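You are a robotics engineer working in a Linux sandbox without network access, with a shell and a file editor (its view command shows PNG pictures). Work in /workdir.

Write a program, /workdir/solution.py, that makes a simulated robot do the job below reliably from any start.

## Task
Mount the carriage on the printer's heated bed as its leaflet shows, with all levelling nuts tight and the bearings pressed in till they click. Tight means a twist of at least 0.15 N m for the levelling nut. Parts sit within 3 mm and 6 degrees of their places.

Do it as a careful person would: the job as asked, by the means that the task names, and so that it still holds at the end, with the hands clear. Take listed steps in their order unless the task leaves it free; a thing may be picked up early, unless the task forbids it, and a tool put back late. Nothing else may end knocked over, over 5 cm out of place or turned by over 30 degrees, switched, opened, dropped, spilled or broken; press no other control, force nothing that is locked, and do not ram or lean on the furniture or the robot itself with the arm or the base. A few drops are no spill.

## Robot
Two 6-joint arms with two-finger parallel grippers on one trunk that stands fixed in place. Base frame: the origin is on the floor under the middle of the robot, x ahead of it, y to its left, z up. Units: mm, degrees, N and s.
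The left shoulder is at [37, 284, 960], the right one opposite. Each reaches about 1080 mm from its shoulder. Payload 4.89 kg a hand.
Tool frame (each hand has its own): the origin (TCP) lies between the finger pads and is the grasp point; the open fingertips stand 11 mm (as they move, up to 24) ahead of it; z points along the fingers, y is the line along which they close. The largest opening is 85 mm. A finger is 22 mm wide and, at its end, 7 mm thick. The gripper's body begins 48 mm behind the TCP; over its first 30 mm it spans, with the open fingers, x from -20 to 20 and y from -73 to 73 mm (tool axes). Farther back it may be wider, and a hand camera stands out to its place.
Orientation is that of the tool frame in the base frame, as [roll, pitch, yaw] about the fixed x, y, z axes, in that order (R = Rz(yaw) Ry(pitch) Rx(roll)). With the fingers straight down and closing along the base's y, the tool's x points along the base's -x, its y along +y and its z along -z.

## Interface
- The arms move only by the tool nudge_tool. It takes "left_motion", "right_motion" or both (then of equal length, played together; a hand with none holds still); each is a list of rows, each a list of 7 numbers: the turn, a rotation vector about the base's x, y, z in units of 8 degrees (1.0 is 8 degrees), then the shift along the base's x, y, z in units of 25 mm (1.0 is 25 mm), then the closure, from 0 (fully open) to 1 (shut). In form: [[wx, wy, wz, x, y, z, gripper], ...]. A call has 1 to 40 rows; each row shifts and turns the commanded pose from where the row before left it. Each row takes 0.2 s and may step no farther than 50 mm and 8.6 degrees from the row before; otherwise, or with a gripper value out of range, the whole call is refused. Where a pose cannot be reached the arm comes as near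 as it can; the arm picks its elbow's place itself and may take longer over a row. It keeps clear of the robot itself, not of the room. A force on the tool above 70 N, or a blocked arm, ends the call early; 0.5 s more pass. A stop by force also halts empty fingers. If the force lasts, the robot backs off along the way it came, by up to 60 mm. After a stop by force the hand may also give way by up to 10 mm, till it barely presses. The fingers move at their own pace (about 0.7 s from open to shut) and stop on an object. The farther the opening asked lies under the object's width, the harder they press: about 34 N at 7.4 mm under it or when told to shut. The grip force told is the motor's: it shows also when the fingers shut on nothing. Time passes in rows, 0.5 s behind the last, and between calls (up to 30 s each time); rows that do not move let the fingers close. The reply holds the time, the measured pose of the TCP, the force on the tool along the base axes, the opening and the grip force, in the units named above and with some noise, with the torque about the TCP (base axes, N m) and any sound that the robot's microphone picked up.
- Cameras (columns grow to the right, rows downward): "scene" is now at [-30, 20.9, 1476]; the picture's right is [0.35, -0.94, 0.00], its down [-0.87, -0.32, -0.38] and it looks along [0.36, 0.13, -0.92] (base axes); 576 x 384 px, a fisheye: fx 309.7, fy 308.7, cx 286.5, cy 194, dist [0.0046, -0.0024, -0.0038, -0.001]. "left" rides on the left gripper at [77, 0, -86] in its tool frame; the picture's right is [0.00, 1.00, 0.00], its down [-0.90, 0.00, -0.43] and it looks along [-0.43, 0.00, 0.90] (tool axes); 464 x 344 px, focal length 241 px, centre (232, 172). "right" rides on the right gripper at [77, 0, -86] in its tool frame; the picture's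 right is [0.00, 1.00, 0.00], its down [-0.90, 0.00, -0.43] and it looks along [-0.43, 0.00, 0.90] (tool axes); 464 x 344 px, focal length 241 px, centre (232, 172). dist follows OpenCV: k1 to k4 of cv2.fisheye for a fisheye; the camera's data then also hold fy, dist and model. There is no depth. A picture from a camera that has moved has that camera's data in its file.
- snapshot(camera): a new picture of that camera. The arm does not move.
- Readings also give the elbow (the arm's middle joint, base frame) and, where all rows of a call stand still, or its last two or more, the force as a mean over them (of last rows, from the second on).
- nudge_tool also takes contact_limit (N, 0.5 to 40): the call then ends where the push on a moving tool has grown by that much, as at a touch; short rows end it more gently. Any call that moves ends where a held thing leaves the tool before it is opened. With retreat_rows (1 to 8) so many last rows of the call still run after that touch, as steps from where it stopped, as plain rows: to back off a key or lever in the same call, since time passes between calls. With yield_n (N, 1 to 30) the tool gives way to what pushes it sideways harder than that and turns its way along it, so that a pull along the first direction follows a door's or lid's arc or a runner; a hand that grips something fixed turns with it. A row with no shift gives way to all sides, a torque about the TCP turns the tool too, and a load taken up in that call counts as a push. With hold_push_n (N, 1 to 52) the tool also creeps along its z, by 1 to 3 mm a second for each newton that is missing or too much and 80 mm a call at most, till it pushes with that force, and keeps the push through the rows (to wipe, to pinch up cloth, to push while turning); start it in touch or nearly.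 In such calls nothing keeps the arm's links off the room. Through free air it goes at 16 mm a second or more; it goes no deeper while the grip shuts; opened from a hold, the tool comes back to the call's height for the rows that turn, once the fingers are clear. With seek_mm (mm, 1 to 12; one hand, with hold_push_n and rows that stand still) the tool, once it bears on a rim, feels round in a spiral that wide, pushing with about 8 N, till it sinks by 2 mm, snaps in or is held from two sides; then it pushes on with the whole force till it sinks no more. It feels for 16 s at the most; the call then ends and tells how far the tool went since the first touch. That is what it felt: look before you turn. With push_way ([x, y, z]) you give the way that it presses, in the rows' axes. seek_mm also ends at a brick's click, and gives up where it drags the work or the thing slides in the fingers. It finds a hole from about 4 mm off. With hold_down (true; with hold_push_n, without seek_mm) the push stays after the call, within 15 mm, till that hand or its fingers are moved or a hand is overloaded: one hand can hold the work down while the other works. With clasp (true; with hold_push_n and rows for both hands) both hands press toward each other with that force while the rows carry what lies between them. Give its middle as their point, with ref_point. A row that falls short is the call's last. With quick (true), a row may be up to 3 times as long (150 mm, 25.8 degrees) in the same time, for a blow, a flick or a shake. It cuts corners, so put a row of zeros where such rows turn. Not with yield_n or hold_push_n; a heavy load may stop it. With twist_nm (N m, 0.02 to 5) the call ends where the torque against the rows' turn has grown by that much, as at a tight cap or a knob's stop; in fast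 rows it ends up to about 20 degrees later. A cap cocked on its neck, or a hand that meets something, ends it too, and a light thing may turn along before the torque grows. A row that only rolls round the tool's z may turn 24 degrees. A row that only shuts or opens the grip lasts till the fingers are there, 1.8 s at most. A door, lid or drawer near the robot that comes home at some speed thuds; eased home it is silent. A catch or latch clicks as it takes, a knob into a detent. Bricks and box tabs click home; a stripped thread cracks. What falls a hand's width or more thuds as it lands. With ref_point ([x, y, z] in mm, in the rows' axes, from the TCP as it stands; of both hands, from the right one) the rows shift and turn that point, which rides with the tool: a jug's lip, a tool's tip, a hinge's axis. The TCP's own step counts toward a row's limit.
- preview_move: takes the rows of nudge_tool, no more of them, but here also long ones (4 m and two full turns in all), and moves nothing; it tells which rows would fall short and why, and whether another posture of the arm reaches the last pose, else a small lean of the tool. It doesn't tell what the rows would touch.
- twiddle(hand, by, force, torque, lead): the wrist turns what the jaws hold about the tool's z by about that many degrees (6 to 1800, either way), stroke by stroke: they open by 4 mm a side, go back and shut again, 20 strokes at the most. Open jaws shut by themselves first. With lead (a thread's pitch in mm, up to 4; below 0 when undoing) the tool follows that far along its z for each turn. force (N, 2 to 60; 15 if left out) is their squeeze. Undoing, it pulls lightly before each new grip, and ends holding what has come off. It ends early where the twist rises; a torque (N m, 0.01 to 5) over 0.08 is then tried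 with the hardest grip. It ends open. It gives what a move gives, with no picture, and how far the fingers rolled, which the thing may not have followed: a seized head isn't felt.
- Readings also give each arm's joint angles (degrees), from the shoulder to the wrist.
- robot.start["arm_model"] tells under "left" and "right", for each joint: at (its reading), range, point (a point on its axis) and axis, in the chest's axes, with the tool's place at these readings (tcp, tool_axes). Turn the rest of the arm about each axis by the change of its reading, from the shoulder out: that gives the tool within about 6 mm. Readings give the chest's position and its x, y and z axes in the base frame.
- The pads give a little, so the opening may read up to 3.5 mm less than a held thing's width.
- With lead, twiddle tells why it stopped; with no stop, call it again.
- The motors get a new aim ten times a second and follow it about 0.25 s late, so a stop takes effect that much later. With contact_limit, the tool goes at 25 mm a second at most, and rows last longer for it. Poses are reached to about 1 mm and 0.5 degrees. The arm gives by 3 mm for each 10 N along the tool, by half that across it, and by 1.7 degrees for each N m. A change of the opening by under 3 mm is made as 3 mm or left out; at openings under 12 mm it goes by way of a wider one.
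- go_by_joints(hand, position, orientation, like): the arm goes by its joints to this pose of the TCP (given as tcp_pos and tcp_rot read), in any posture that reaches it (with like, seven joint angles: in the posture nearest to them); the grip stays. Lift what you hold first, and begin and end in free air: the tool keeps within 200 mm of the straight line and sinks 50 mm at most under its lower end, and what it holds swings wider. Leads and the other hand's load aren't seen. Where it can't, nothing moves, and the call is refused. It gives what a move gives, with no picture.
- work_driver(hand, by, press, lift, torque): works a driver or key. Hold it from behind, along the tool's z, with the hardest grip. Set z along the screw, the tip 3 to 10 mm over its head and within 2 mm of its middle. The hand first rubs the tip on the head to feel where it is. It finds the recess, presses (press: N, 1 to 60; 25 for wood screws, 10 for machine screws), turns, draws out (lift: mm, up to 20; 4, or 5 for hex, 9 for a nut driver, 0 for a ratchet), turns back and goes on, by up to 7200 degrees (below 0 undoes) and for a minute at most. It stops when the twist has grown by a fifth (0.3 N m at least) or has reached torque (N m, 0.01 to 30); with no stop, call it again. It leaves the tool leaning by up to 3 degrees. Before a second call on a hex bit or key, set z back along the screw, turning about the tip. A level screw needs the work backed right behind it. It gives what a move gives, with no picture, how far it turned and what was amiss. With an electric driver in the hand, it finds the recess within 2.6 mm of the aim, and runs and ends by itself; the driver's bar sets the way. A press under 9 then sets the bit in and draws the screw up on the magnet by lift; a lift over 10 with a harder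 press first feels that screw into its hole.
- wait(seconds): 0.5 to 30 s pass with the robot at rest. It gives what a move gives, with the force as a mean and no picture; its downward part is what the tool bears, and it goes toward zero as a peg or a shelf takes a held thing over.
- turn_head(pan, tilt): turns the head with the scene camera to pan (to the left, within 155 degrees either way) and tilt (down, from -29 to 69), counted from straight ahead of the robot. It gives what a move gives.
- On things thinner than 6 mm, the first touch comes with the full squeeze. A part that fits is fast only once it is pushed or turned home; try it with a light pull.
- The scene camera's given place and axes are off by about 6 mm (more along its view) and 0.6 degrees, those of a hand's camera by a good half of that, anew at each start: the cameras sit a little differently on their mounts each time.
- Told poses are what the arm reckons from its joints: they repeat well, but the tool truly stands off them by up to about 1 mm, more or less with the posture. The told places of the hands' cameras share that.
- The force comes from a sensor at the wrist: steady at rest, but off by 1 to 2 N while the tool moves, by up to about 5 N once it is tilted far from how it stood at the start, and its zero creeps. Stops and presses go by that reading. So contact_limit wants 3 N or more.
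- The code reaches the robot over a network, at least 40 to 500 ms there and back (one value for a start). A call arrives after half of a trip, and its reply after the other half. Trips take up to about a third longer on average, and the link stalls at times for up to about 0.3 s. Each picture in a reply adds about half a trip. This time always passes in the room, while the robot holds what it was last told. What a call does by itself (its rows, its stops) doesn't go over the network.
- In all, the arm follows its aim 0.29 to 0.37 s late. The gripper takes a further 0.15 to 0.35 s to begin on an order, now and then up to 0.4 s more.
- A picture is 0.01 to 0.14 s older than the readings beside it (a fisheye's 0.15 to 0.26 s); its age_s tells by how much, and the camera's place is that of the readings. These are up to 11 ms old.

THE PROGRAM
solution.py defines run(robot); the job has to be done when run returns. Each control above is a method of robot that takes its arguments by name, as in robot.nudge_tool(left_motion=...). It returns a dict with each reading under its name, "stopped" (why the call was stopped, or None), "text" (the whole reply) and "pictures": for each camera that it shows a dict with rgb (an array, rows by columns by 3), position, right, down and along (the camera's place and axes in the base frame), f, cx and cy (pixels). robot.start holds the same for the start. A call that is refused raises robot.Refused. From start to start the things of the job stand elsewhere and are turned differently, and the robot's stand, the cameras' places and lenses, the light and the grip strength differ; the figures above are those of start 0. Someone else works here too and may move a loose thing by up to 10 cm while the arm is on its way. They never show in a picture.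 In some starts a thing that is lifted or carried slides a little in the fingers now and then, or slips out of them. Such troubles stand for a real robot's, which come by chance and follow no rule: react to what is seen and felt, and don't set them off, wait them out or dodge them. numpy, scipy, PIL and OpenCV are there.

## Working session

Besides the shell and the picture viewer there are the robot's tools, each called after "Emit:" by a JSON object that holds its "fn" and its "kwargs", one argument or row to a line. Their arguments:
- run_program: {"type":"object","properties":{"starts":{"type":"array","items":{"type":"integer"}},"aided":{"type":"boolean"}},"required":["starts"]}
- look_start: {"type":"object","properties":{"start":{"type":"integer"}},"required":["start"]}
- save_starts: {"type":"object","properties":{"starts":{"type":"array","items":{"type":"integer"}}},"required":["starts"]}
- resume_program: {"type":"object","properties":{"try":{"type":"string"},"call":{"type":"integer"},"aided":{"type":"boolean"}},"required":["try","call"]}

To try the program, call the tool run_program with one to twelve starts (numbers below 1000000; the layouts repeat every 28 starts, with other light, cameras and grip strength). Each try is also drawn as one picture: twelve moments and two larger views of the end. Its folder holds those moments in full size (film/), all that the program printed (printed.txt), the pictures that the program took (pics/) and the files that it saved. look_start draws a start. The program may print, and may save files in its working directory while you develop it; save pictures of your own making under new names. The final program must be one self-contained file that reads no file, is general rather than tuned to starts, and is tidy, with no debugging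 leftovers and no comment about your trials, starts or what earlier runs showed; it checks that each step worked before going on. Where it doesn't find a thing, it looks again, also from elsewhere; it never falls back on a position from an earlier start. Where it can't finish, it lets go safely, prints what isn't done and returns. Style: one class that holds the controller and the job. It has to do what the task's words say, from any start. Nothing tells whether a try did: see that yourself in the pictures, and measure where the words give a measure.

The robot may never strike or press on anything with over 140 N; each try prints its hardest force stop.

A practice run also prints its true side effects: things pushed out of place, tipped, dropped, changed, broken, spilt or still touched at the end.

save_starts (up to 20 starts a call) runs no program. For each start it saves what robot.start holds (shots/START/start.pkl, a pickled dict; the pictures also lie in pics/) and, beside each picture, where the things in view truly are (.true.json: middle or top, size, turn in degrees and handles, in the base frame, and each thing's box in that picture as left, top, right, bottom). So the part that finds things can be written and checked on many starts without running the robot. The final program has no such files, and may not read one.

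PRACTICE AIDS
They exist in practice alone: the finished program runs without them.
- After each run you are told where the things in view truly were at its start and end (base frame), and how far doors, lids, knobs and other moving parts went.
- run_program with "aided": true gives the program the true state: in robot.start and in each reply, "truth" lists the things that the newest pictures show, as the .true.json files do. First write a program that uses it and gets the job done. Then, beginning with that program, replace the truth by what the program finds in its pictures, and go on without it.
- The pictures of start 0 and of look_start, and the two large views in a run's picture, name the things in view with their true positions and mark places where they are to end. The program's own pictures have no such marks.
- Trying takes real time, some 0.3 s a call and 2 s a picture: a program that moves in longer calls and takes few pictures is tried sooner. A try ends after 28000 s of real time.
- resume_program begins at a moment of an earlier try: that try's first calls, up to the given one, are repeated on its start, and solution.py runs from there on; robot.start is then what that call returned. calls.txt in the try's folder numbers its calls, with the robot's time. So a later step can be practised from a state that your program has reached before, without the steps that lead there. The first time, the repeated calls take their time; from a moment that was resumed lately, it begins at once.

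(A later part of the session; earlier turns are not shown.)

```bash
cd /workdir && sed -n 1,420p solution.py
```

```text
"""Mounts the carriage on a printer's heated bed: spacers, carriage, levelling nuts, bearings."""
from itertools import product
from types import SimpleNamespace

import cv2
import numpy as np
from scipy.spatial.transform import Rotation

# Lengths are in mm, angles in degrees, poses are 4 x 4 matrices in the base frame.
HANDS = ("left", "right")
SIDE = {"left": 1, "right": -1}
OTHER = {"left": "right", "right": "left"}
UP = np.array([0.0, 0.0, 1.0])
DOWN = np.diag([-1.0, 1.0, -1.0, 1.0])
FULL_OPENING = 85.0
STRETCH = 808.0
SPIN = 166.0
BENCH_HEIGHT = 740.0
TRAVEL_HEIGHT = 100.0
WORK_RADIUS = 320.0  # farther from the bed, a wall may pass for the bench
TOO_COSTLY = 1000.0
BLOOM = 0.6  # pixels by which a thin bright line spreads to each side

# The bed's origin is the middle of its top face, the carriage's the middle of its plate's top face.
CORNERS = np.array([(1, 1, 0), (-1, 1, 0), (-1, -1, 0), (1, -1, 0)], float)
BED_HALF = np.array([100.0, 90.0, 0.0])
BED_THICKNESS = 5.0
BED_RIM = 1.2
RACK_HEIGHT = 4.5
SCREWS = CORNERS * (80, 66, 0)
CLIPS = CORNERS * (27, 32, 0)
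PLATE_HALF = np.array([91.0, 76.0, 0.0])
PLATE_THICKNESS = 4.0
PLATE_ON_BED = 22.0
TIGHT = 0.18
TIGHT_AIM = 0.23

# The parts in the leaflet's order. A small part's origin is the middle of the cylinder that it shows. Its pose
# is level; its axis is tilted from the pose's z about the pose's x.
#   rests: the origin's height for each tilt in which it can lie, the smallest being the one that it is fitted in;
#   marks: the radius and height of the dark circle at each end; channel: the colour in which it stands out;
#   places: where it belongs on the bed; width: what the fingers hold; tips: the fingertips' height from the origin;
#   entry: how far above its place it may first meet something; slack: how far above its place it may stop when
#   it goes on rightly; boxes: what it hides in a picture.
KINDS = {
    "spacer": SimpleNamespace(
        radius=8.0, length=18.0, rests={0: 9.0, 90: 7.5}, marks=((2.6, 9), (2.6, -9)), channel="red",
        places=SCREWS + 9 * UP, width=16.0, tips=-5.0, entry=34.0, slack=2.0, boxes=[((-9, -9, -9), (9, 9, 10))]),
    "carriage": SimpleNamespace(
        rests={0: 16.0}, places=[PLATE_ON_BED * UP], width=14.0, tips=3.0, entry=17.0, slack=2.5,
        boxes=[((67, -78, -5), (93, 78, 1)), ((-93, -78, -5), (-67, 78, 1)), ((-69, 18, -5), (69, 46, 1)),
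               ((-69, -46, -5), (69, -18, 1)), ((-44, -44, 0), (44, 44, 18))]),
    "nut": SimpleNamespace(
        radius=16.6, length=10.0, rests={0: 9.0, 90: 16.6, 180: 5.0}, marks=((2.6, 5), (7.0, -9)), channel="blue",
        places=SCREWS + (PLATE_ON_BED + 9) * UP, width=34.0, tips=-4.5, entry=12.0, slack=7.5,
        boxes=[((-18, -18, -9), (18, 18, 10))]),
    "bearing": SimpleNamespace(
        radius=7.5, length=24.0, rests={90: 7.5, 180: 12.0}, marks=((5.8, 12), (5.8, -12)), channel="steel",
        places=CLIPS + (PLATE_ON_BED + 7.2) * UP, width=24.0, tips=-2.5, entry=12.0, slack=1.8,
        boxes=[((-8, -13, -8), (8, 13, 8))]),
}
RIGHT_TILT = {kind: min(shape.rests) for kind, shape in KINDS.items()}

# The map of the bench: a grid in the base frame.
CELL = 2.0
GRID = np.stack(np.meshgrid(np.arange(150, 1300, CELL), np.arange(-700, 700, CELL), indexing="ij"), -1)
PATCH = np.stack(np.mgrid[-48:49:CELL, -48:49:CELL], -1)
RADII = np.linalg.norm(PATCH, axis=2)


def pose(position=(0, 0, 0), yaw=0.0, lean=(0, 0)):
    """A pose turned by yaw about the vertical and then leant by a level rotation vector."""
    matrix = np.eye(4)
    turn = Rotation.from_rotvec([*lean, 0], degrees=True) * Rotation.from_euler("z", yaw, degrees=True)
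    matrix[:3, :3] = turn.as_matrix()
    matrix[:3, 3] = position
    return matrix


def split(matrix):
    """The position, yaw and lean from which pose() makes this matrix."""
    axis = np.cross(UP, matrix[:3, 2])
    lean = axis / max(np.linalg.norm(axis), 1e-9) * np.degrees(np.arccos(np.clip(matrix[2, 2], -1, 1)))
    level = pose(lean=-lean[:2]) @ matrix
    return matrix[:3, 3].copy(), np.degrees(np.arctan2(level[1, 0], level[0, 0])), lean[:2]


def carry(matrix, points):
    return np.asarray(points, float) @ matrix[:3, :3].T + matrix[:3, 3]


def shifted(matrix, shift):
    """A copy of a pose, moved along the base's axes."""
    matrix = matrix.copy()
    matrix[..., :3, 3] += shift
    return matrix


def wrap(angle, period=360.0):
    return (angle + period / 2) % period - period / 2


def gap(a, b):
    """The level distance between points."""
    return np.linalg.norm(np.asarray(a)[..., :2] - np.asarray(b)[..., :2], axis=-1)


def depth_in(region, step=CELL):
    """How far each cell lies inside a region."""
    return np.minimum(cv2.distanceTransform(region.astype(np.uint8), cv2.DIST_L2, 5), 1e4) * step


def box(low, high):
    return np.array(list(product(*zip(low, high))), float)


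def polygon_edge(corners, step=5.0):
    """Samples of a level polygon's edge as pairs of points, with the brighter side on their left."""
    samples = []
    for a, b in zip(corners, np.roll(corners, -1, 0)):
        length = np.linalg.norm(b - a)
        way = (b - a) / length
        samples += [(a + t * way, a + (t + 0.1) * way) for t in np.linspace(3, length - 3, int(length / step))]
    return np.array(samples, float)


def circle_edge(centre, radius, count=16):
    angles = np.linspace(0, 2 * np.pi, count, endpoint=False)[:, None] + [0, 0.01]
    return centre + radius * np.stack([np.cos(angles), np.sin(angles), 0 * angles], -1)


def cylinder_edge(centre, axis, radius, length, eye, arc=12, side=6):
    """Samples of a cylinder's silhouette, with the cylinder on their left; the axis points to the eye's side."""
    along = (eye - centre) @ axis
    near = eye - centre - along * axis
    distance = max(np.linalg.norm(near), 1e-6)
    near /= distance
    limb = np.arccos(min(radius / distance, 1.0))
    ticks = (np.arange(arc) + 0.5)[:, None] / arc + [0, 0.002]
    steps = (np.arange(side) + 0.5)[:, None] / side + [0, 0.002]
    pieces = [(limb * (2 * ticks - 1), 0 * ticks - 0.5), (0 * steps + limb, steps - 0.5),
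              (limb + ticks * (2 * np.pi * (along > length / 2) - 2 * limb), 0 * ticks + 0.5),
              (0 * steps - limb, 0.5 - steps)]
    angle, height = (np.concatenate(column)[..., None] for column in zip(*pieces))
    return centre + radius * (np.cos(angle) * near + np.sin(angle) * np.cross(axis, near)) + length * height * axis


def facing(samples, eye):
    """Which samples of a level outline have a wall under them that faces the eye."""
    return np.cross(samples[:, 1] - samples[:, 0], eye - samples[:, 0])[:, 2] < 0


def flat(points):
    return np.array([(x, y, 0) for x, y in points], float)


BED_EDGE = polygon_edge((CORNERS * BED_HALF)[::-1])
HALF_PLATE = [(69, -44), (69, -76), (91, -76), (91, 76), (69, 76), (69, 44)]
PLATE_EDGE = np.concatenate(
    [polygon_edge(np.concatenate([flat(HALF_PLATE), -flat(HALF_PLATE)]))]
    + [polygon_edge(sign * flat([(15, -20), (15, 20), (69, 20), (69, -20)])) for sign in (1, -1)])
PLATE_HOLES = np.concatenate([circle_edge(screw, 3.4, 12)[:, ::-1] for screw in SCREWS])
CLIP_WALLS = [((14.05, 0, 2.9), (1.4, 10.7, 0)), ((0, 9.5, 11), (10, 1.25, 0))]
CLIP_EDGE = np.concatenate([polygon_edge(clip + np.multiply(top, (sign, sign, 1)) + CORNERS * half, 4)
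                            for clip, sign, (top, half) in product(CLIPS, (1, -1), CLIP_WALLS)])


def on_plate(x, y):
    """Whether there is metal at these distances from the carriage's middle."""
    return (x < 91) & (y < 76) & ((x > 69) | ((y < 44) & ((y > 20) | (x < 15))))


def fingertip(opening):
    """How far the fingertips stand ahead of the TCP."""
    return np.sqrt(57.15 ** 2 - (opening / 2 - 5.4) ** 2) - 32.5


def hand_outline(opening):
    """Points on the outside of the fingers, the gripper, its camera and the wrist, in the tool frame."""
    half, tip = opening / 2, fingertip(opening)
    quarter = [(11, half, tip), (11, half + 7, tip), (0, half + 3, tip), (12, half + 16, tip - 25),
               (15, half + 32, -32), (20, 70, -65), (20, 12, -50), (38, 15, -90), (45, 45, -120), (55, 55, -240),
               (70, 70, -290)]
    return np.concatenate([(np.array(quarter)[:, None] * (CORNERS + UP)).reshape(-1, 3),
                           box((57, -20, -110), (97, 20, -70))])


def plain_grips(kind, tilt):
    """Grips from above, upright or leaning; the upright ones may serve to fit the part."""
    shape, fallen = KINDS[kind], tilt != RIGHT_TILT[kind]
    yaws = {("carriage", 0): (0, 180), ("nut", 90): (90, 270),
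            ("bearing", 90): (0, 180, 75, 90, 105, 255, 270, 285)}.get((kind, tilt), range(0, 360, 15))
    for yaw, lean in product(yaws, range(-35, 36, 5)):
        askew = tilt == 90 and yaw % 180 > 0
        width = 2 * shape.radius if askew or fallen else shape.width
        direct = kind == "carriage" or not (lean or askew or fallen)
        tips = shape.tips if direct else max(-5.0, 2.5 - shape.rests[tilt])
        # A leaning hand takes the thing near the lower corner of its pads.
        aside = 11 * lean / 50
        slope = np.radians(abs(lean))
        depth = fingertip(width) + (tips + (11 - abs(aside)) * np.sin(slope)) / np.cos(slope)
        tool = pose(yaw=yaw) @ pose(lean=(0, lean)) @ DOWN @ pose((aside, 0, -depth))
        yield tool, np.linalg.inv(tool), tilt, width, abs(lean) / 2 + askew * (4 + abs(wrap(yaw, 90)) / 2), direct


def turning_grips(kind, tilt):
    """Grips across a fallen part that turn it by a quarter: the hand takes it leaning one way and sets it down
    leaning the other way, each time with a corner of its fingertips just over the bench."""
    if tilt == RIGHT_TILT[kind]:
        return
    rests, width = KINDS[kind].rests, 2 * KINDS[kind].radius
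    yaws = range(0, 360, 15 if tilt == 180 else 180 if kind == "spacer" else 360)
    for yaw, (side, lean) in product(yaws, ((90, 35), (-90, 55))):
        slope = np.radians(lean)
        tips = (0, rests[tilt - 90] - 11 * np.cos(slope), 1.5 - rests[tilt] + 11 * np.sin(slope))
        tool = pose(tips, side, (lean, 0)) @ DOWN @ pose((0, 0, -fingertip(width)))
        yield pose(yaw=yaw) @ tool, np.linalg.inv(tool) @ pose(lean=(90, 0)), tilt - 90, width, 0.0, True


def grips(kind, tilt, direct):
    """The ways to hold a part, or only those that serve directly to fit it or to turn it up: the tool's pose in the
    part's frame; the part's pose in the tool's frame and its tilt, as it is set down; the width held; a cost."""
    found = [grip for grip in (*plain_grips(kind, tilt), *turning_grips(kind, tilt)) if grip[-1] or not direct]
    return SimpleNamespace(**dict(zip(("tool", "grip", "tilt", "width", "cost"), map(np.array, zip(*found)))))


GRIPS = {(kind, tilt, direct): grips(kind, tilt, direct)
         for kind, shape in KINDS.items() for tilt, direct in product(shape.rests, (False, True))}


class Job:
    """Drives the two arms, finds the things with the hand cameras and follows the leaflet."""

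    def __init__(self, robot):
        self.robot = robot
        self.reading = robot.start
        self.opening = {hand: FULL_OPENING for hand in HANDS}
        self.told_mount = {hand: np.linalg.inv(self.tool(hand)) @ self.told_camera(robot.start["pictures"][hand])
                           for hand in HANDS}
        self.mount = dict(self.told_mount)
        self.rim = dict.fromkeys(HANDS, BED_RIM)
        self.floor_hue = {}
        self.calibrated = False
        self.table = BENCH_HEIGHT
        self.bed = self.bench = self.bench_colour = self.held = self.unconfirmed = None
        self.clutter = np.zeros(GRID.shape[:2])
        self.parts = []
        self.misses = []
        self.bumps = []
        self.empty = {kind: list(range(len(shape.places))) for kind, shape in KINDS.items()}
        self.unchecked_nuts = []

    # ------------------------------------------------------------------ the arms' readings and reach

    def tool(self, hand):
        matrix = pose(self.reading[f"{hand}_tcp_pos"])
        matrix[:3, :3] = Rotation.from_euler("xyz", self.reading[f"{hand}_tcp_rot"], degrees=True).as_matrix()
        return matrix

    def height(self, hand):
        return self.reading[f"{hand}_tcp_pos"][2]

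    def width(self, hand):
        return self.reading[f"{hand}_grip_width"]

    def twist(self, hand):
        return self.reading[f"{hand}_wrist_torque"][2]

    @staticmethod
    def posture(hand, tools):
        """For these poses: how far the arm stretches, how far its last joint is spun, how high its wrist is."""
        x, y, z, position = np.moveaxis(tools[..., :3, :], -1, 0)
        wrist = position - 242 * z - (60, 420 * SIDE[hand], 960)
        radius = np.maximum(np.linalg.norm(wrist[..., :2], axis=-1), 135)
        heading = np.arctan2(wrist[..., 1], wrist[..., 0]) + SIDE[hand] * np.arcsin(134 / radius)
        across = np.stack([-np.sin(heading), np.cos(heading), 0 * heading], -1)
        link = np.cross(z, across)
        link /= np.linalg.norm(link, axis=-1, keepdims=True)
        stretch = np.linalg.norm(np.cross(wrist - 100 * link, across), axis=-1)
        spin = np.degrees(np.arctan2(-(y * link).sum(-1), -(x * link).sum(-1)))
        return stretch, spin, 960 + wrist[..., 2] - 100 * np.maximum(link[..., 2], 0)

    def home(self, hand):
        return pose((380, 400 * SIDE[hand], self.table + 300)) @ DOWN

    def strain(self, hand, tools):
        """What these poses cost the arm, which has to pass the other hand's parking place, too."""
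        stretch, spin, wrist = self.posture(hand, tools)
        beyond = (stretch > STRETCH) | (abs(spin) > SPIN) | (wrist < self.table + 115)
        apart = gap(tools[..., :3, 3] - 290 * tools[..., :3, 2], self.home(OTHER[hand])[:3, 3])
        return (TOO_COSTLY * beyond + np.maximum(stretch - STRETCH + 12, 0) / 3 + abs(spin) / 40
                + np.maximum(250 - apart, 0))

    def within_reach(self, hand, tool):
        """The pose, drawn toward the arm's foot as far as need be."""
        inward = np.array([60, 420 * SIDE[hand], tool[2, 3]]) - tool[:3, 3]
        while self.posture(hand, tool)[0] > STRETCH:
            tool = shifted(tool, inward / 400)
        return tool

    def upright(self, hand, position, spin=0.0):
        """A pose with the fingers straight down, at or near the position."""
        tool = self.within_reach(hand, pose(position) @ DOWN)
        return pose(tool[:3, 3], spin - self.posture(hand, tool)[1]) @ DOWN

    # ------------------------------------------------------------------ moving

    def row(self, hand, turn=(0, 0, 0), shift=(0, 0, 0)):
        numbers = [*np.divide(turn, 8), *np.divide(shift, 25), 1 - self.opening[hand] / FULL_OPENING]
        return np.round(numbers, 5).tolist()

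    def play(self, rows, **options):
        """Plays the hands' rows; tells whether a touch or twist that the options ask for ended them."""
        for first in range(0, min(map(len, rows.values())), 40):
            motions = {f"{hand}_motion": motion[first:first + 40] for hand, motion in rows.items()}
            self.reading = self.robot.nudge_tool(**motions, **options)
            stopped = self.reading["stopped"]
            if stopped and (not options or "left the tool" in stopped):
                raise RuntimeError(stopped)
            if stopped:
                return True
        return False

    def path(self, hand, start, goal, pace=42.0, least=1):
        """Poses, a row apart, from one pose to another, turning the way round that the wrist allows."""
        first, last = (np.hstack(split(tool @ DOWN)) for tool in (start, goal))
        spin = self.posture(hand, goal)[1] - self.posture(hand, start)[1]
        last[3] = first[3] + spin + wrap(last[3] - first[3] - spin)
        change = last - first
        turn = abs(change[3]) + np.linalg.norm(change[4:])
        count = int(np.ceil(max(least, np.linalg.norm(change[:3]) / pace, turn / 8)))
        return np.array([pose(step[:3], step[3], step[4:]) @ DOWN for step in np.linspace(first, last, count + 1)])

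    def rows(self, hand, poses):
        return [self.row(hand, Rotation.from_matrix(b[:3, :3] @ a[:3, :3].T).as_rotvec(degrees=True), (b - a)[:3, 3])
                for a, b in zip(poses, poses[1:])]

    def move(self, hand, goal, pace):
        self.play({hand: self.rows(hand, self.path(hand, self.tool(hand), goal, pace))})

    def move_together(self, goals, pace=42.0):
        count = max(len(self.path(hand, self.tool(hand), goal, pace)) - 1 for hand, goal in goals.items())
        self.play({hand: self.rows(hand, self.path(hand, self.tool(hand), goal, np.inf, count))
                   for hand, goal in goals.items()})

    def raised(self, hand, tool, height=TRAVEL_HEIGHT):
        return self.within_reach(hand, shifted(tool, UP * max(self.table + height - tool[2, 3], 0)))

    def rise(self, hand):
        if self.height(hand) < self.table + TRAVEL_HEIGHT - 10:
            self.move(hand, self.raised(hand, self.tool(hand)), pace=20)

    def cross(self, hand, goal):
        """Goes to a pose at the travelling height or above, by the lowest way that passes all tall things, and
        feels its way where it comes near them."""
        self.rise(hand)
        start, ways = self.tool(hand), []
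        for height in (0, 140, 180, 230):
            stops = [start, self.raised(hand, start, height), self.raised(hand, goal, height), goal]
            legs = [self.path(hand, a, b)[1:] for a, b in zip(stops, stops[1:]) if not np.allclose(a, b)]
            poses = np.concatenate([[start], *legs])
            costs = self.clash(poses, self.opening[hand], self.clutter)
            ways.append((costs.max() + height / 100, poses, np.flatnonzero(costs[1:] > 12)))
        _, poses, risky = min(ways, key=lambda way: way[0])
        rows = self.rows(hand, poses)
        first, last = (risky[0], risky[-1] + 2) if len(risky) else (0, 0)
        self.play({hand: rows[:first]})
        if self.play({hand: rows[first:last]}, contact_limit=12):
            self.move(hand, self.raised(hand, shifted(self.tool(hand), 60 * UP)), pace=20)
            raise RuntimeError(f"the {hand} hand met something on its way")
        self.play({hand: rows[last:]})
        if np.linalg.norm(self.tool(hand)[:3, 3] - goal[:3, 3]) > 8:
            self.play({hand: self.rows(hand, poses[::-1])})
            raise RuntimeError(f"the {hand} hand fell short of its goal")

    def park(self, hand):
        if gap(self.tool(hand)[:3, 3], self.home(hand)[:3, 3]) > 20:
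            self.cross(hand, self.home(hand))

    def travel(self, hand, goal):
        """Goes to over the goal, with the other hand out of the way."""
        self.park(OTHER[hand])
        self.cross(hand, self.raised(hand, goal))

    def settle(self, hand, goal, tolerance, arm=20.0):
        """Corrects the pose till points this far from the tool's axis are that near their level places."""
        points = CORNERS * arm / np.sqrt(2)
        aim = goal
        for attempt in range(10):
            over = self.path(hand, self.tool(hand), shifted(aim, 5 * UP), pace=20)
            self.play({hand: self.rows(hand, [*over, shifted(aim, 2.5 * UP), aim])})
            if gap(carry(self.tool(hand), points), carry(goal, points)).max() < tolerance * (1 + attempt / 12):
                return
            aim = shifted(goal, (self.tool(hand) - goal)[:3, 3] * (0.5, 0.5, 0))

    def feel(self, hand, height, way=UP, pace=2.0, force=4.0):
        """Comes down against `way` till a touch, to that height at the most; tells whether it touched."""
        shift = way * (height - self.height(hand)) / way[2]
        count = int(np.linalg.norm(shift) / pace) + 1
        return self.play({hand: [self.row(hand, shift=shift / count)] * count}, contact_limit=force)

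    def set_fingers(self, opening, *hands):
        self.opening.update(dict.fromkeys(hands, opening))
        self.play({hand: [self.row(hand)] * 2 for hand in hands})

    # ------------------------------------------------------------------ pictures

    def look(self, hand):
        self.reading = self.robot.wait(seconds=0.5)
        picture = self.robot.snapshot(camera=hand)["pictures"][hand]
        return self.make_view(hand, picture, self.tool(hand), self.width(hand))

    def make_view(self, hand, picture, tool, opening):
        """A picture with its colour channels, the tool's pose and a mask of what the fingers hide."""
        rgb = cv2.GaussianBlur(picture["rgb"].astype(np.float32), (0, 0), 0.6)
        red, green, blue = cv2.split(rgb)
        view = SimpleNamespace(
            hand=hand, tool=tool, f=picture["f"], centre=np.array([picture["cx"], picture["cy"]]) - 0.5, rgb=rgb,
            grey=rgb.mean(2), red=red - green, blue=blue - red, steel=80 * np.log(rgb.min(2) + 10),
            clear=np.ones(rgb.shape[:2], np.uint8))
```

```bash
cd /workdir && ls runs/033_start175/film; python3 - <<'E'
from PIL import Image
im=Image.open('runs/033_start175/film.png'); print(im.size)
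E
```

```text
00_0s.png
01_37s.png
02_84s.png
03_139s.png
04_198s.png
05_275s.png
06_344s.png
07_477s.png
08_660s.png
09_815s.png
10_956s.png
11_1107s.png
(1280, 1000)
```

View /workdir/runs/033_start175/film.png

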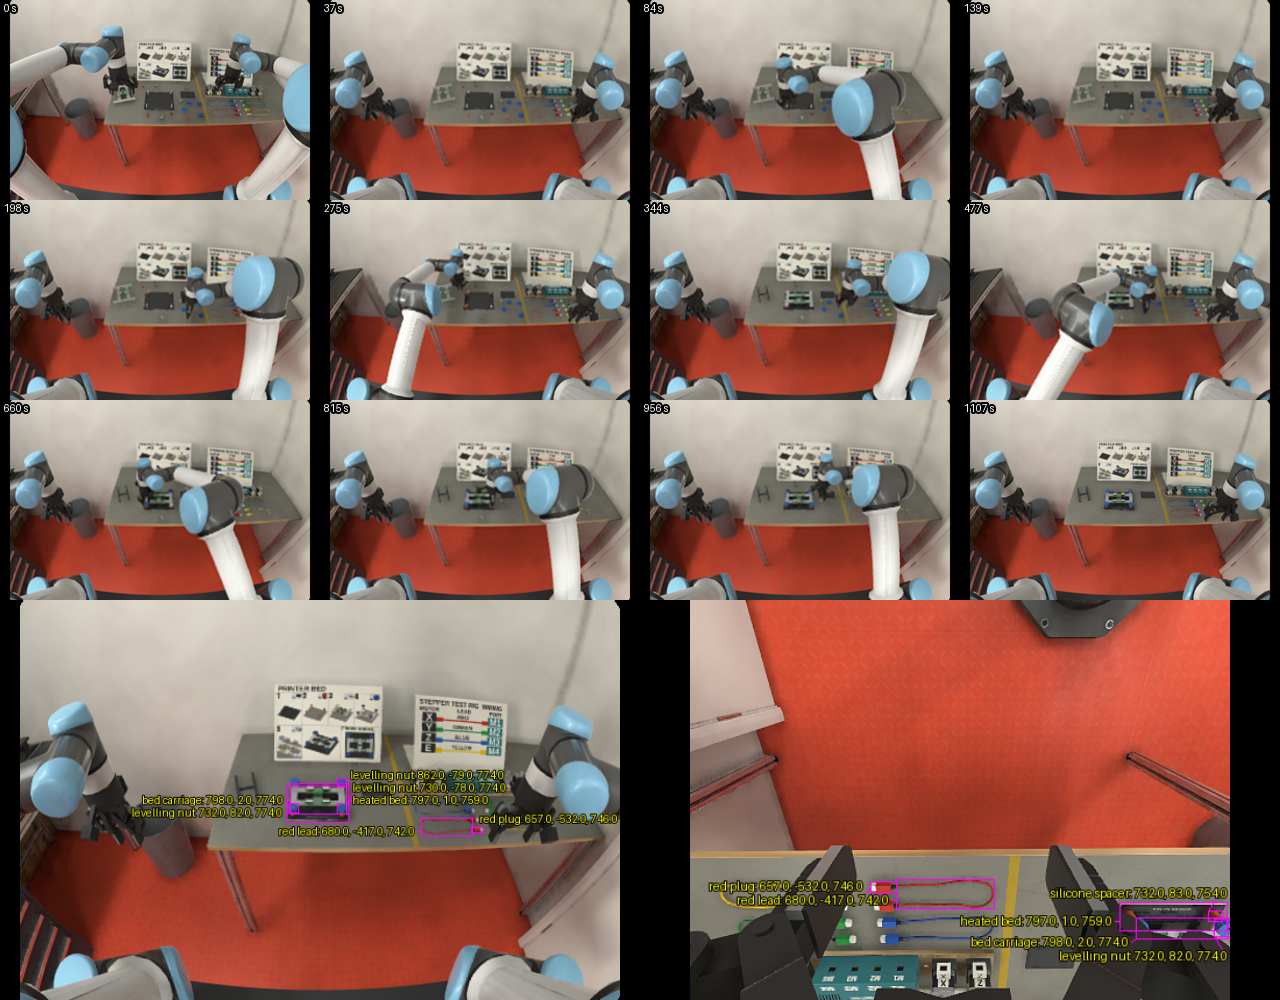

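```bash
cd /workdir && sed -n 1040,1473p solution.py
```

```text
    def grip_costs(self, hand, options, poses, heights):
        """What each of these grips costs a hand, for a part at these poses."""
        tools = poses[..., None, :, :] @ options.tool
        costs = options.cost + self.strain(hand, tools @ pose((0, 0, -20)))
        for bump in self.bumps:
            alike = (abs(tools[..., :3, 1] @ bump[:3, 1]) > 0.9) & (tools[..., :3, 2] @ bump[:3, 2] > 0.95)
            costs += 60 * alike * (gap(tools[..., :3, 3], bump[:3, 3]) < 25)
        for width in set(options.width) if costs.min() < TOO_COSTLY else ():
            chosen = options.width == width
            costs[..., chosen] += self.clash(tools[..., chosen, :, :], width + 14, heights)
        return costs

    def best_grip(self, hand, part, direct):
        """The cheapest way for a hand to take a part, directly or only to move it: cost and number."""
        costs = self.grip_costs(hand, GRIPS[part.kind, part.tilt, direct], part.pose, self.obstacles(but=part))
        return costs.min(), costs.argmin()

    @staticmethod
    def may_take(part, direct, cost):
        """A small part in a tight place is first moved into the open, by whichever grip fits there."""
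        return cost < (TOO_COSTLY if part.kind == "carriage" else 40 if direct else 200)

    def reach_for(self, hand, tool):
        """Feels its way down to a grip."""
        before = self.within_reach(hand, tool @ pose((0, 0, -28)))
        self.travel(hand, before)
        if not self.feel(hand, before[2, 3], pace=5, force=8):
            self.settle(hand, before, 0.6)
            self.feel(hand, tool[2, 3], way=-tool[:3, 2], pace=3.5, force=5)
        if self.height(hand) > tool[2, 3] + 2.5:
            raise RuntimeError("the hand met something beside the part")

    def take(self, hand, part, direct):
        """Takes a part; tells whether it could still be taken that way after a close look.

        A place where nothing is found stays among the misses, a grip that fails among the bumps.
        """
        tilt, options = part.tilt, GRIPS[part.kind, part.tilt, direct]
        number = self.best_grip(hand, part, direct)[1]
        for _ in range(2):
            guess = part.pose
            self.opening[hand] = options.width[number] + 14
            self.misses.append(guess[:3, 3])
            self.inspect(hand, part, guess @ options.tool[number])
            self.misses.pop()
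            cost, number = self.best_grip(hand, part, direct)
            if part.tilt != tilt or not self.may_take(part, direct, cost):
                return False
            if gap(guess[:3, 3], part.pose[:3, 3]) < 15 and abs(guess[:3, 0] @ part.pose[:3, 0]) > 0.9:
                break
        tool, width = part.pose @ options.tool[number], options.width[number]
        self.opening[hand] = width + 14
        self.bumps.append(tool)
        self.reach_for(hand, tool)
        self.set_fingers(width - 8, hand)
        if not width - 4 < self.width(hand) < width + (2 if direct else 9):
            self.misses.append(part.pose[:3, 3])
            raise RuntimeError(f"the fingers did not close on the {part.kind}")
        self.bumps.pop()
        # The pads bring the part to their middle and square it up.
        grip = options.grip[number].copy()
        grip[[0, 2], 3] = (np.linalg.inv(self.tool(hand)) @ part.pose)[[0, 2], 3]
        self.held = SimpleNamespace(hand=hand, kind=part.kind, tilt=int(options.tilt[number]), grip=grip, width=width,
                                    taken=self.tool(hand))
        self.parts = [other for other in self.parts if other is not part]
        return True

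    def release(self, hand, room=14.0):
        """Opens the fingers a little and leaves what they held."""
        self.held = None
        self.set_fingers(min(max(self.width(hand) + room, self.opening[hand]), FULL_OPENING), hand)
        self.rise(hand)

    def set_down(self, tool):
        held = self.held
        self.travel(held.hand, tool)
        self.move(held.hand, self.within_reach(held.hand, shifted(tool, 35 * UP)), pace=20)
        self.feel(held.hand, tool[2, 3] + 8, pace=4)
        self.feel(held.hand, tool[2, 3] - 3, pace=1.2)
        position, yaw, _ = split(self.in_hand()[0][1])
        self.add_part(held.kind, pose(position, yaw), held.tilt)
        self.release(held.hand)

    def free_spots(self, takers, keep_free):
        """Some free places on the bench for the held part that one of the takers reaches too, with their costs."""
        room = depth_in(self.bench & (self.obstacles() == 0) & ~np.asarray(keep_free))
        allowed = (room > 15) & (gap(GRID, self.bed[:3, 3]) < WORK_RADIUS)
        spots, room = (layer[::3, ::3][allowed[::3, ::3]] for layer in (GRID, room))
        tools = shifted(np.tile(DOWN, (len(spots), 1, 1)), np.c_[spots, np.full(len(spots), self.table + 60)])
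        stretches = {hand: self.posture(hand, tools)[0] for hand in HANDS}
        stretch = np.maximum(stretches[self.held.hand], np.min([stretches[hand] for hand in takers], 0))
        costs = (gap(spots, self.held.taken[:3, 3]) / 40 - np.minimum(room, 45)
                 + 2 * np.maximum(stretch - STRETCH + 20, 0))
        found, left = [], stretch < STRETCH - 5
        while left.any() and len(found) < 12:
            best = np.flatnonzero(left)[costs[left].argmin()]
            found.append((spots[best], costs[best]))
            left &= gap(spots, spots[best]) > 40
        return found

    def put_aside(self, takers, keep_free=False):
        """Sets the held part down, turning it if the grip is made for that, where one of the takers can take it
        directly. The carriage, or a part for which there is no room, goes back to where it was."""
        held, heights = self.held, self.obstacles()
        found = self.free_spots(takers, keep_free)
        if held.kind == "carriage" or not found:
            self.set_down(held.taken)
            return
        spots, spot_costs = zip(*found)
        rest = self.table + KINDS[held.kind].rests[held.tilt]
        places = np.array([[pose([*spot, rest], yaw) for spot in spots] for yaw in range(0, 360, 10)])
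        tools = places @ np.linalg.inv(held.grip)
        turn = abs(self.posture(held.hand, tools)[1] - self.posture(held.hand, self.tool(held.hand))[1])
        later = [self.grip_costs(hand, GRIPS[held.kind, held.tilt, True], places, heights).min(-1) for hand in takers]
        costs = (self.strain(held.hand, tools) + self.clash(tools, held.width + 14, heights) + turn / 20 + spot_costs
                 + np.minimum(np.min(later, 0), 100) / 2)
        self.set_down(tools[np.unravel_index(costs.argmin(), costs.shape)])

    # ------------------------------------------------------------------ bringing the bed within reach

    def stretches(self, kind, index, hands, shifts=np.zeros(3)):
        """How far these hands must stretch to work at a part's place, with the bed shifted so."""
        above = self.place(kind, index)[:3, 3] * (1, 1, 0) + (self.table + TRAVEL_HEIGHT) * UP + shifts
        tools = shifted(np.tile(DOWN, above.shape[:-1] + (1, 1)), above)
        return np.array([self.posture(hand, tools)[0] for hand in hands])

    def hardest_stretch(self, shifts=np.zeros(3)):
        """The greatest stretch that the rest of the job takes."""
        hands = dict.fromkeys(KINDS, HANDS)
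        for part in self.parts:
            if part.kind == "carriage":
                hands["carriage"] = [min(HANDS, key=lambda hand: self.best_grip(hand, part, True)[0])]
        places = [(kind, index) for kind in KINDS for index in self.empty[kind]]
        places += [("nut", index) for index in self.unchecked_nuts]
        return np.max([self.stretches(kind, index, hands[kind], shifts).min(0) for kind, index in places], 0)

    def bring_bed_near(self):
        """Clears the way for the bed, or if it is clear, draws the bed nearer by its two near screws."""
        shifts = np.array([(x, y, 0) for x in range(-160, 1, 4) for y in range(-100, 101, 4)], float)
        shifts = shifts[self.hardest_stretch(shifts) < STRETCH - 12]
        if not len(shifts):
            raise RuntimeError("the bed is out of reach")
        rim = carry(self.bed, polygon_edge(CORNERS * (BED_HALF + 8))[:, 0]) + shifts[:, None]
        costs = np.linalg.norm(shifts, axis=1) + 4 * (~self.bench[self.cell(rim)]).sum(1)
        small = [part for part in self.parts if part.kind != "carriage" and not part.doubt]
        in_way = []
        for part in small:
            local = (part.pose[:3, 3] - self.bed[:3, 3] - np.linspace(shifts / 4, shifts, 4)) @ self.bed[:3, :3]
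            in_way.append((abs(local) < BED_HALF + KINDS[part.kind].width / 2 + 10)[..., :2].all(2).any(0))
        best = np.argmin(costs + 12 * np.sum(in_way, 0))
        blocking = [part for part, hit in zip(small, in_way) if hit[best]]
        if blocking:
            part = blocking[0]
            hand = min(HANDS, key=lambda hand: self.best_grip(hand, part, False)[0])
            if self.take(hand, part, direct=False):
                self.put_aside([hand], keep_free=self.footprint(shifted(self.bed, shifts[best]), BED_HALF, 5))
        else:
            self.pull_bed(shifts[best])

    def pull_bed(self, shift):
        near = np.argsort(carry(self.bed, SCREWS)[:, 0])[:2]
        near = near[np.argsort(-carry(self.bed, SCREWS)[near, 1])]

        def pinches():
            screws = carry(self.bed, SCREWS[near]) + UP * (25 + fingertip(4))
            x, y, _ = screws[1] - screws[0]
            return {hand: pose(screw, np.degrees(np.arctan2(y, x)) + 180 * (hand == "right")) @ DOWN
                    for hand, screw in zip(HANDS, screws)}

        self.opening = {hand: 48.0 for hand in HANDS}
        self.travel("left", pinches()["left"])
        self.locate_bed(self.look("left"))
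        self.move_together({hand: self.raised(hand, tool) for hand, tool in pinches().items()})
        for hand, tool in pinches().items():
            if self.feel(hand, tool[2, 3], pace=5, force=6):
                raise RuntimeError("the fingers met something beside the bed's screw")
        self.set_fingers(0.0, *HANDS)
        if min(map(self.width, HANDS)) < 1.5:
            raise RuntimeError("the fingers did not close on the bed's screws")
        self.move_together({hand: shifted(self.tool(hand), shift) for hand in HANDS}, pace=5)
        self.bed = shifted(self.bed, shift)
        self.set_fingers(48.0, *HANDS)
        self.move_together({hand: self.raised(hand, self.tool(hand)) for hand in HANDS}, pace=20)
        self.locate_bed(self.look("left"))

    # ------------------------------------------------------------------ fitting the parts

    def best_turn(self, hand, kind, index, grip):
        """The turn of a part at its place that suits the arm, with the camera outside the bed's corner."""
        turns = np.arange(0, 360, 180 if kind in ("carriage", "bearing") else 10)
        tools = self.place(kind, index) @ np.array([pose(yaw=turn) for turn in turns]) @ np.linalg.inv(grip)
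        outward = tools[:, :3, 0] @ self.bed[:3, :3] @ KINDS[kind].places[index] / 100
        spin = self.posture(hand, tools)[1]
        costs = (TOO_COSTLY * (abs(spin) > SPIN - 6) + abs(spin - self.posture(hand, self.tool(hand))[1]) / 60
                 + self.clash(tools, 48, self.clutter) - 12 * outward)
        return pose(yaw=turns[costs.argmin()])

    def check_hold(self, view):
        """Measures anew how the part sits in the fingers."""
        held = self.held
        expected = view.tool @ held.grip
        if abs(self.width(held.hand) - held.width + 1) > 3:
            raise RuntimeError(f"the {held.kind} no longer sits rightly in the fingers")
        if held.kind == "carriage":
            held.grip = np.linalg.inv(view.tool) @ self.locate_carriage([view], expected, (5, 1, 3, 1, 1, 4))
        elif held.kind != "bearing":
            edge = self.part_edge(held.kind, 0, expected, held=True)
            seen, share, _ = self.fit_pose([view], edge, expected, (5, 5, 0, 0, 0, 0), channel=KINDS[held.kind].channel,
                                           reaches=(10, 6, 3, 2), masked=False)
            if share > 0.2 and abs((seen - expected)[:3, 3] @ view.tool[:3, 0]) > (2.2 if held.kind == "nut" else 3.5):
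                raise RuntimeError(f"the {held.kind} slid in the fingers")

    def aim(self, hand, kind, index, turn):
        """Looks at a part's place from above; gives the tool's pose that brings the held part there."""
        goal = self.place(kind, index) @ turn @ np.linalg.inv(self.held.grip)
        self.travel(hand, goal @ pose((55 * (kind == "carriage"), 0, 0)))
        view = self.look(hand)
        self.check_hold(view)
        (self.locate_clips if kind == "bearing" else self.locate_bed)(view)
        return self.place(kind, index) @ turn @ np.linalg.inv(self.held.grip)

    def put_on(self, hand, kind, index):
        """Brings the held part onto its place; where it does not go, it is lifted and aimed anew."""
        shape = KINDS[kind]
        turn = self.best_turn(hand, kind, index, self.held.grip)
        if kind == "carriage":
            self.travel(hand, shifted(self.tool(hand), (self.bed[:3, 3] - self.tool(hand)[:3, 3]) * (1, 1, 0)))
        for offset in ((0, 0), (0, 0.8), (0, -0.8), (1.2, 0), (-1.2, 0)) if kind == "bearing" else ((0, 0), (0, 0)):
            goal = self.aim(hand, kind, index, turn) @ pose((*offset, 0))
            if kind == "carriage":
                self.settle(hand, shifted(goal, UP * (shape.entry + 6)), 0.6, arm=100)
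            else:
                self.settle(hand, shifted(goal, UP * (shape.entry + 4)), 0.38)
            self.feel(hand, goal[2, 3] - 2)
            height = goal[2, 3] + shape.slack
            if self.press_in(hand, height) if kind == "bearing" else self.seat(hand, goal, height):
                return
        raise RuntimeError(f"the {kind} does not go onto its place")

    def seat(self, hand, goal, height):
        """Feels round for the screw if the held part has stopped above that height; tells whether it is on."""
        if self.height(hand) > height:
            self.play({hand: [self.row(hand)] * 5}, hold_push_n=8, seek_mm=4)
        if self.height(hand) > height:
            self.feel(hand, goal[2, 3] - 2)
        if self.height(hand) > height:
            return False
        self.bed = shifted(self.bed, (self.tool(hand) - goal)[:3, 3] * (1, 1, 0))
        return True

    def press_in(self, hand, height):
        """Presses the held bearing home if it has sunk into its clip's mouth; tells whether it clicked."""
        for force, rise in ((12, 3.5), (28, 0), (38, 0)):
            if self.height(hand) < height + rise and not self.clicked():
                self.play({hand: [self.row(hand)] * 6}, hold_push_n=force)
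        return self.clicked()

    def clicked(self):
        return "snap" in self.reading["text"] or "click" in self.reading["text"]

    def confirm(self, hand, kind, index):
        """Looks whether a part that the fingers have left sits at its place."""
        above = self.place(kind, index)[:3, 3] + TRAVEL_HEIGHT * UP
        if gap(self.tool(hand)[:3, 3], above) > 30:
            self.travel(hand, self.upright(hand, above))
        if kind == "bearing":
            self.set_fingers(FULL_OPENING, hand)
        view = self.look(hand)
        (self.locate_clips if kind == "bearing" else self.locate_bed)(view)
        place = self.place(kind, index)
        if kind == "carriage":
            seen = self.locate_carriage([view], place, (20, 20, 3, 5, 2, 2))
            good = max(map(np.linalg.norm, split(np.linalg.inv(place) @ seen))) < 3
        elif kind == "bearing":
            # An empty clip shows the even plate, a full one the bearing's light and shade.
            floor = carry(place, np.mgrid[-5:6, -4:5:4, -7:-6].reshape(3, -1).T)
            good = np.ptp(self.sample(view.steel, self.project(view, floor))) > 20
        else:
            seen, score = self.search_part([view], kind, 0, place, 5)
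            good = score > 0.5 and gap(seen[:3, 3], place[:3, 3]) < 3
        self.unconfirmed = None
        if not good:
            self.empty[kind].append(index)
            raise RuntimeError(f"the {kind} does not sit at its place")

    def regrip_nut(self, hand, height, spin):
        """Lets go of the nut, rolls back to that spin and grips it again; gives the twist of the free hand."""
        self.opening[hand] = KINDS["nut"].width + 10
        roll = spin - self.posture(hand, self.tool(hand))[1]
        count = int(abs(roll) / 24) + 1
        self.play({hand: [self.row(hand)] + [self.row(hand, turn=UP * roll / count)] * count})
        zero = self.twist(hand)
        rows = [self.row(hand, shift=UP * (height - self.height(hand)))]
        self.opening[hand] = KINDS["nut"].width - 8
        self.play({hand: rows + [self.row(hand)] * 2})
        if abs(self.width(hand) - KINDS["nut"].width + 1) > 3:
            raise RuntimeError("the fingers lost the nut")
        return zero

    def nip_up(self, hand, zero):
        """Turns the nut in small steps while bearing down on it; gives the greatest twist that it took."""
        self.play({hand: [self.row(hand, shift=-1.5 * UP)] * 2})
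        twists = []
        while max(twists, default=0) < TIGHT_AIM and sum(twist > 0.12 for twist in twists) < 7 and len(twists) < 18:
            self.play({hand: [self.row(hand, turn=-3 * UP)]})
            twists.append(self.twist(hand) - zero)
            if len(twists) > 4 and max(twists[-2:]) < 0.06:
                break
        return max(twists)

    def tighten(self, hand, index, run_down):
        """Runs the gripped nut down its screw stroke by stroke, if it isn't down yet, and tightens it."""
        height = self.place("nut", index)[2, 3] + KINDS["nut"].tips + fingertip(KINDS["nut"].width) + 0.5
        turned = 0.0 if run_down else 1800.0
        while turned < 4500:
            if run_down:
                spin = self.posture(hand, self.tool(hand))[1]
                count = int((spin + SPIN) / (24 if turned < 1600 else 12)) + 1
                rows = [self.row(hand, shift=-1.2 * UP)] + [self.row(hand, turn=-UP * (spin + SPIN) / count)] * count
                run_down = not self.play({hand: rows}, twist_nm=0.08)
                turned += spin - self.posture(hand, self.tool(hand))[1]
            spin = SPIN if run_down else max(self.posture(hand, self.tool(hand))[1], 70 - SPIN)
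            zero = self.regrip_nut(hand, height, spin)
            if not run_down:
                if self.nip_up(hand, zero) >= TIGHT:
                    self.release(hand, 10)
                    return
                run_down = True
                turned += 100
        raise RuntimeError("the nut does not come tight")

    def check_nut(self, index):
        """Goes back to a nut that is on its screw and makes sure that it is tight."""
        hand = HANDS[self.stretches("nut", index, HANDS).argmin()]
        grip = np.linalg.inv(GRIPS["nut", 0, True].tool[0])
        turn = self.best_turn(hand, "nut", index, grip) @ np.linalg.inv(grip)
        self.opening[hand] = KINDS["nut"].width + 14
        self.travel(hand, self.place("nut", index) @ turn)
        self.locate_bed(self.look(hand))
        tool = self.place("nut", index) @ turn
        self.settle(hand, shifted(tool, 20 * UP), 0.7)
        if self.feel(hand, tool[2, 3] + 0.5, pace=4, force=6):
            raise RuntimeError("the fingers met something beside the nut")
        self.tighten(hand, index, run_down=False)
        self.unchecked_nuts.remove(index)

    def fit_next(self, kind):
        """Fits one part of this kind, or brings one to where a hand that reaches its place can take it."""
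        takers = {index: [hand for hand, stretch in zip(HANDS, self.stretches(kind, index, HANDS)) if stretch < STRETCH]
                  for index in self.empty[kind]}
        index = min(takers, key=lambda index: len(takers[index]))
        choices = []
        for part, hand in product([part for part in self.parts if part.kind == kind], HANDS):
            fallen = part.tilt != RIGHT_TILT[kind]
            for direct in [True] * (fallen or hand in takers[index]) + [False] * (kind != "carriage"):
                cost = self.best_grip(hand, part, direct)[0]
                if self.may_take(part, direct, cost):
                    cost += 25 * (not direct) + 30 * fallen + self.doubt(part)
                    choices.append((cost, hand, part, direct, fallen))
        if not choices:
            raise RuntimeError(f"no {kind} is in sight and within reach")
        _, hand, part, direct, fallen = min(choices, key=lambda choice: choice[0])
        if not self.take(hand, part, direct):
            return
        if fallen or not direct:
            self.put_aside(takers[index])
            return
        self.put_on(hand, kind, index)
        self.empty[kind].remove(index)
        if kind == "nut":
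            self.held = None
            self.unchecked_nuts.append(index)
            self.tighten(hand, index, run_down=True)
        else:
            self.release(hand, 8 if kind == "bearing" else 14)
            self.unconfirmed = (hand, kind, index)

    # ------------------------------------------------------------------ the job

    def undone(self):
        words = [f"{len(places)} x {kind} not fitted" for kind, places in self.empty.items() if places]
        words += [f"{len(self.unchecked_nuts)} x nut not known to be tight"] * bool(self.unchecked_nuts)
        return words + ["the last part not seen at its place"] * bool(self.unconfirmed)

    def step(self):
        """Does the next thing that the leaflet asks for."""
        if self.unconfirmed:
            self.confirm(*self.unconfirmed)
        elif self.hardest_stretch() >= STRETCH - 3:
            self.bring_bed_near()
        elif self.unchecked_nuts and not self.empty["nut"]:
            self.check_nut(self.unchecked_nuts[0])
        else:
            self.fit_next(next(kind for kind in KINDS if self.empty[kind]))

    def let_go(self):
        """Sets down what is held, frees the fingers and parks both hands."""
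        if self.held and self.width(self.held.hand) > self.opening[self.held.hand] + 2:
            try:
                self.put_aside([self.held.hand])
            except RuntimeError as trouble:
                print(f"While setting the part down: {trouble}")
        for hand in HANDS:
            if self.height(hand) < self.table + TRAVEL_HEIGHT - 10:
                self.release(hand, 8)
        self.held = None
        for hand in sorted(HANDS, key=self.height):
            self.park(hand)

    def work(self):
        troubles, sure = 0, False
        for _ in range(120):
            if not self.undone() or troubles > 20:
                break
            try:
                if not sure:
                    self.let_go()
                    self.survey()
                    sure = True
                self.step()
            except (RuntimeError, ValueError, self.robot.Refused) as trouble:
                print(f"Looking again: {trouble}")
                troubles, sure = troubles + 1, False
        try:
            self.let_go()
        except (RuntimeError, ValueError, self.robot.Refused) as trouble:
            print(f"The hands could not be taken away: {trouble}")
        print("Not done: " + ", ".join(self.undone()) if self.undone() else "The carriage is mounted.")


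def run(robot):
    Job(robot).work()
```

```bash
cd /workdir && python3 - <<'E'
import glob,cv2,numpy as np
from PIL import Image
out=[]
for d in sorted(glob.glob('runs/033_*')):
    f=sorted(glob.glob(d+'/film/*.png'))[-1]
    im=np.array(Image.open(f).convert('RGB'))
    r,g,b=[im[...,k].astype(int) for k in range(3)]
    print(d,f[-14:],im.shape)
    out.append((d,im))
h,w=out[0][1].shape[:2]
sheet=np.zeros((3*h,4*w,3),np.uint8)
for k,(d,im) in enumerate(out):
    im=im.copy(); cv2.putText(im,d[-8:],(3,14),0,.5,(255,255,0))
    sheet[k//4*h:k//4*h+h,k%4*w:k%4*w+w]=im
Image.fromarray(sheet).save('v1.png')
E
for d in runs/033_*; do echo "== $d"; cat $d/printed.txt; done
```

```text
runs/033_start157 m/11_1272s.png (400, 640, 3)
runs/033_start173 m/11_1718s.png (400, 640, 3)
runs/033_start174 m/11_1319s.png (400, 640, 3)
runs/033_start175 m/11_1107s.png (400, 640, 3)
runs/033_start176 m/11_1166s.png (400, 640, 3)
runs/033_start177 m/11_1514s.png (400, 640, 3)
runs/033_start178 m/11_1329s.png (400, 640, 3)
runs/033_start179 m/11_1259s.png (400, 640, 3)
runs/033_start180 m/11_1410s.png (400, 640, 3)
runs/033_start181 m/11_1239s.png (400, 640, 3)
runs/033_start182 m/11_1535s.png (400, 640, 3)
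runs/033_start183 m/11_1366s.png (400, 640, 3)
== runs/033_start157
The carriage is mounted.
== runs/033_start173
Looking again: the fingers did not close on the nut
Looking again: there is no bearing where one was seen
Looking again: there is no bearing where one was seen
Looking again: there is no bearing where one was seen
Looking again: there is no bearing where one was seen
Looking again: there is no bearing where one was seen
The carriage is mounted.
== runs/033_start174
The carriage is mounted.
== runs/033_start175
The carriage is mounted.
== runs/033_start176
The carriage is mounted.
== runs/033_start177
Looking again: the bearing does not go onto its place
The carriage is mounted.
== runs/033_start178
Looking again: the bearing does not go onto its place
The carriage is mounted.
== runs/033_start179
Looking again: the fingers did not close on the bearing
The carriage is mounted.
== runs/033_start180
Looking again: stopped in row 4 (left hand): the held thing left the tool; the commanded pose is now the measured one
Looking again: stopped in row 4 (right hand): the held thing left the tool; the commanded pose is now the measured one
The carriage is mounted.
== runs/033_start181
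Looking again: the hand met something beside the part
The carriage is mounted.
== runs/033_start182
Looking again: stopped in row 5 (right hand): the held thing left the tool; the commanded pose is now the measured one
Looking again: stopped in row 5 (right hand): the held thing left the tool; the commanded pose is now the measured one
Looking again: stopped in row 4 (left hand): the held thing left the tool; the commanded pose is now the measured one
The carriage is mounted.
== runs/033_start183
The carriage is mounted.
```

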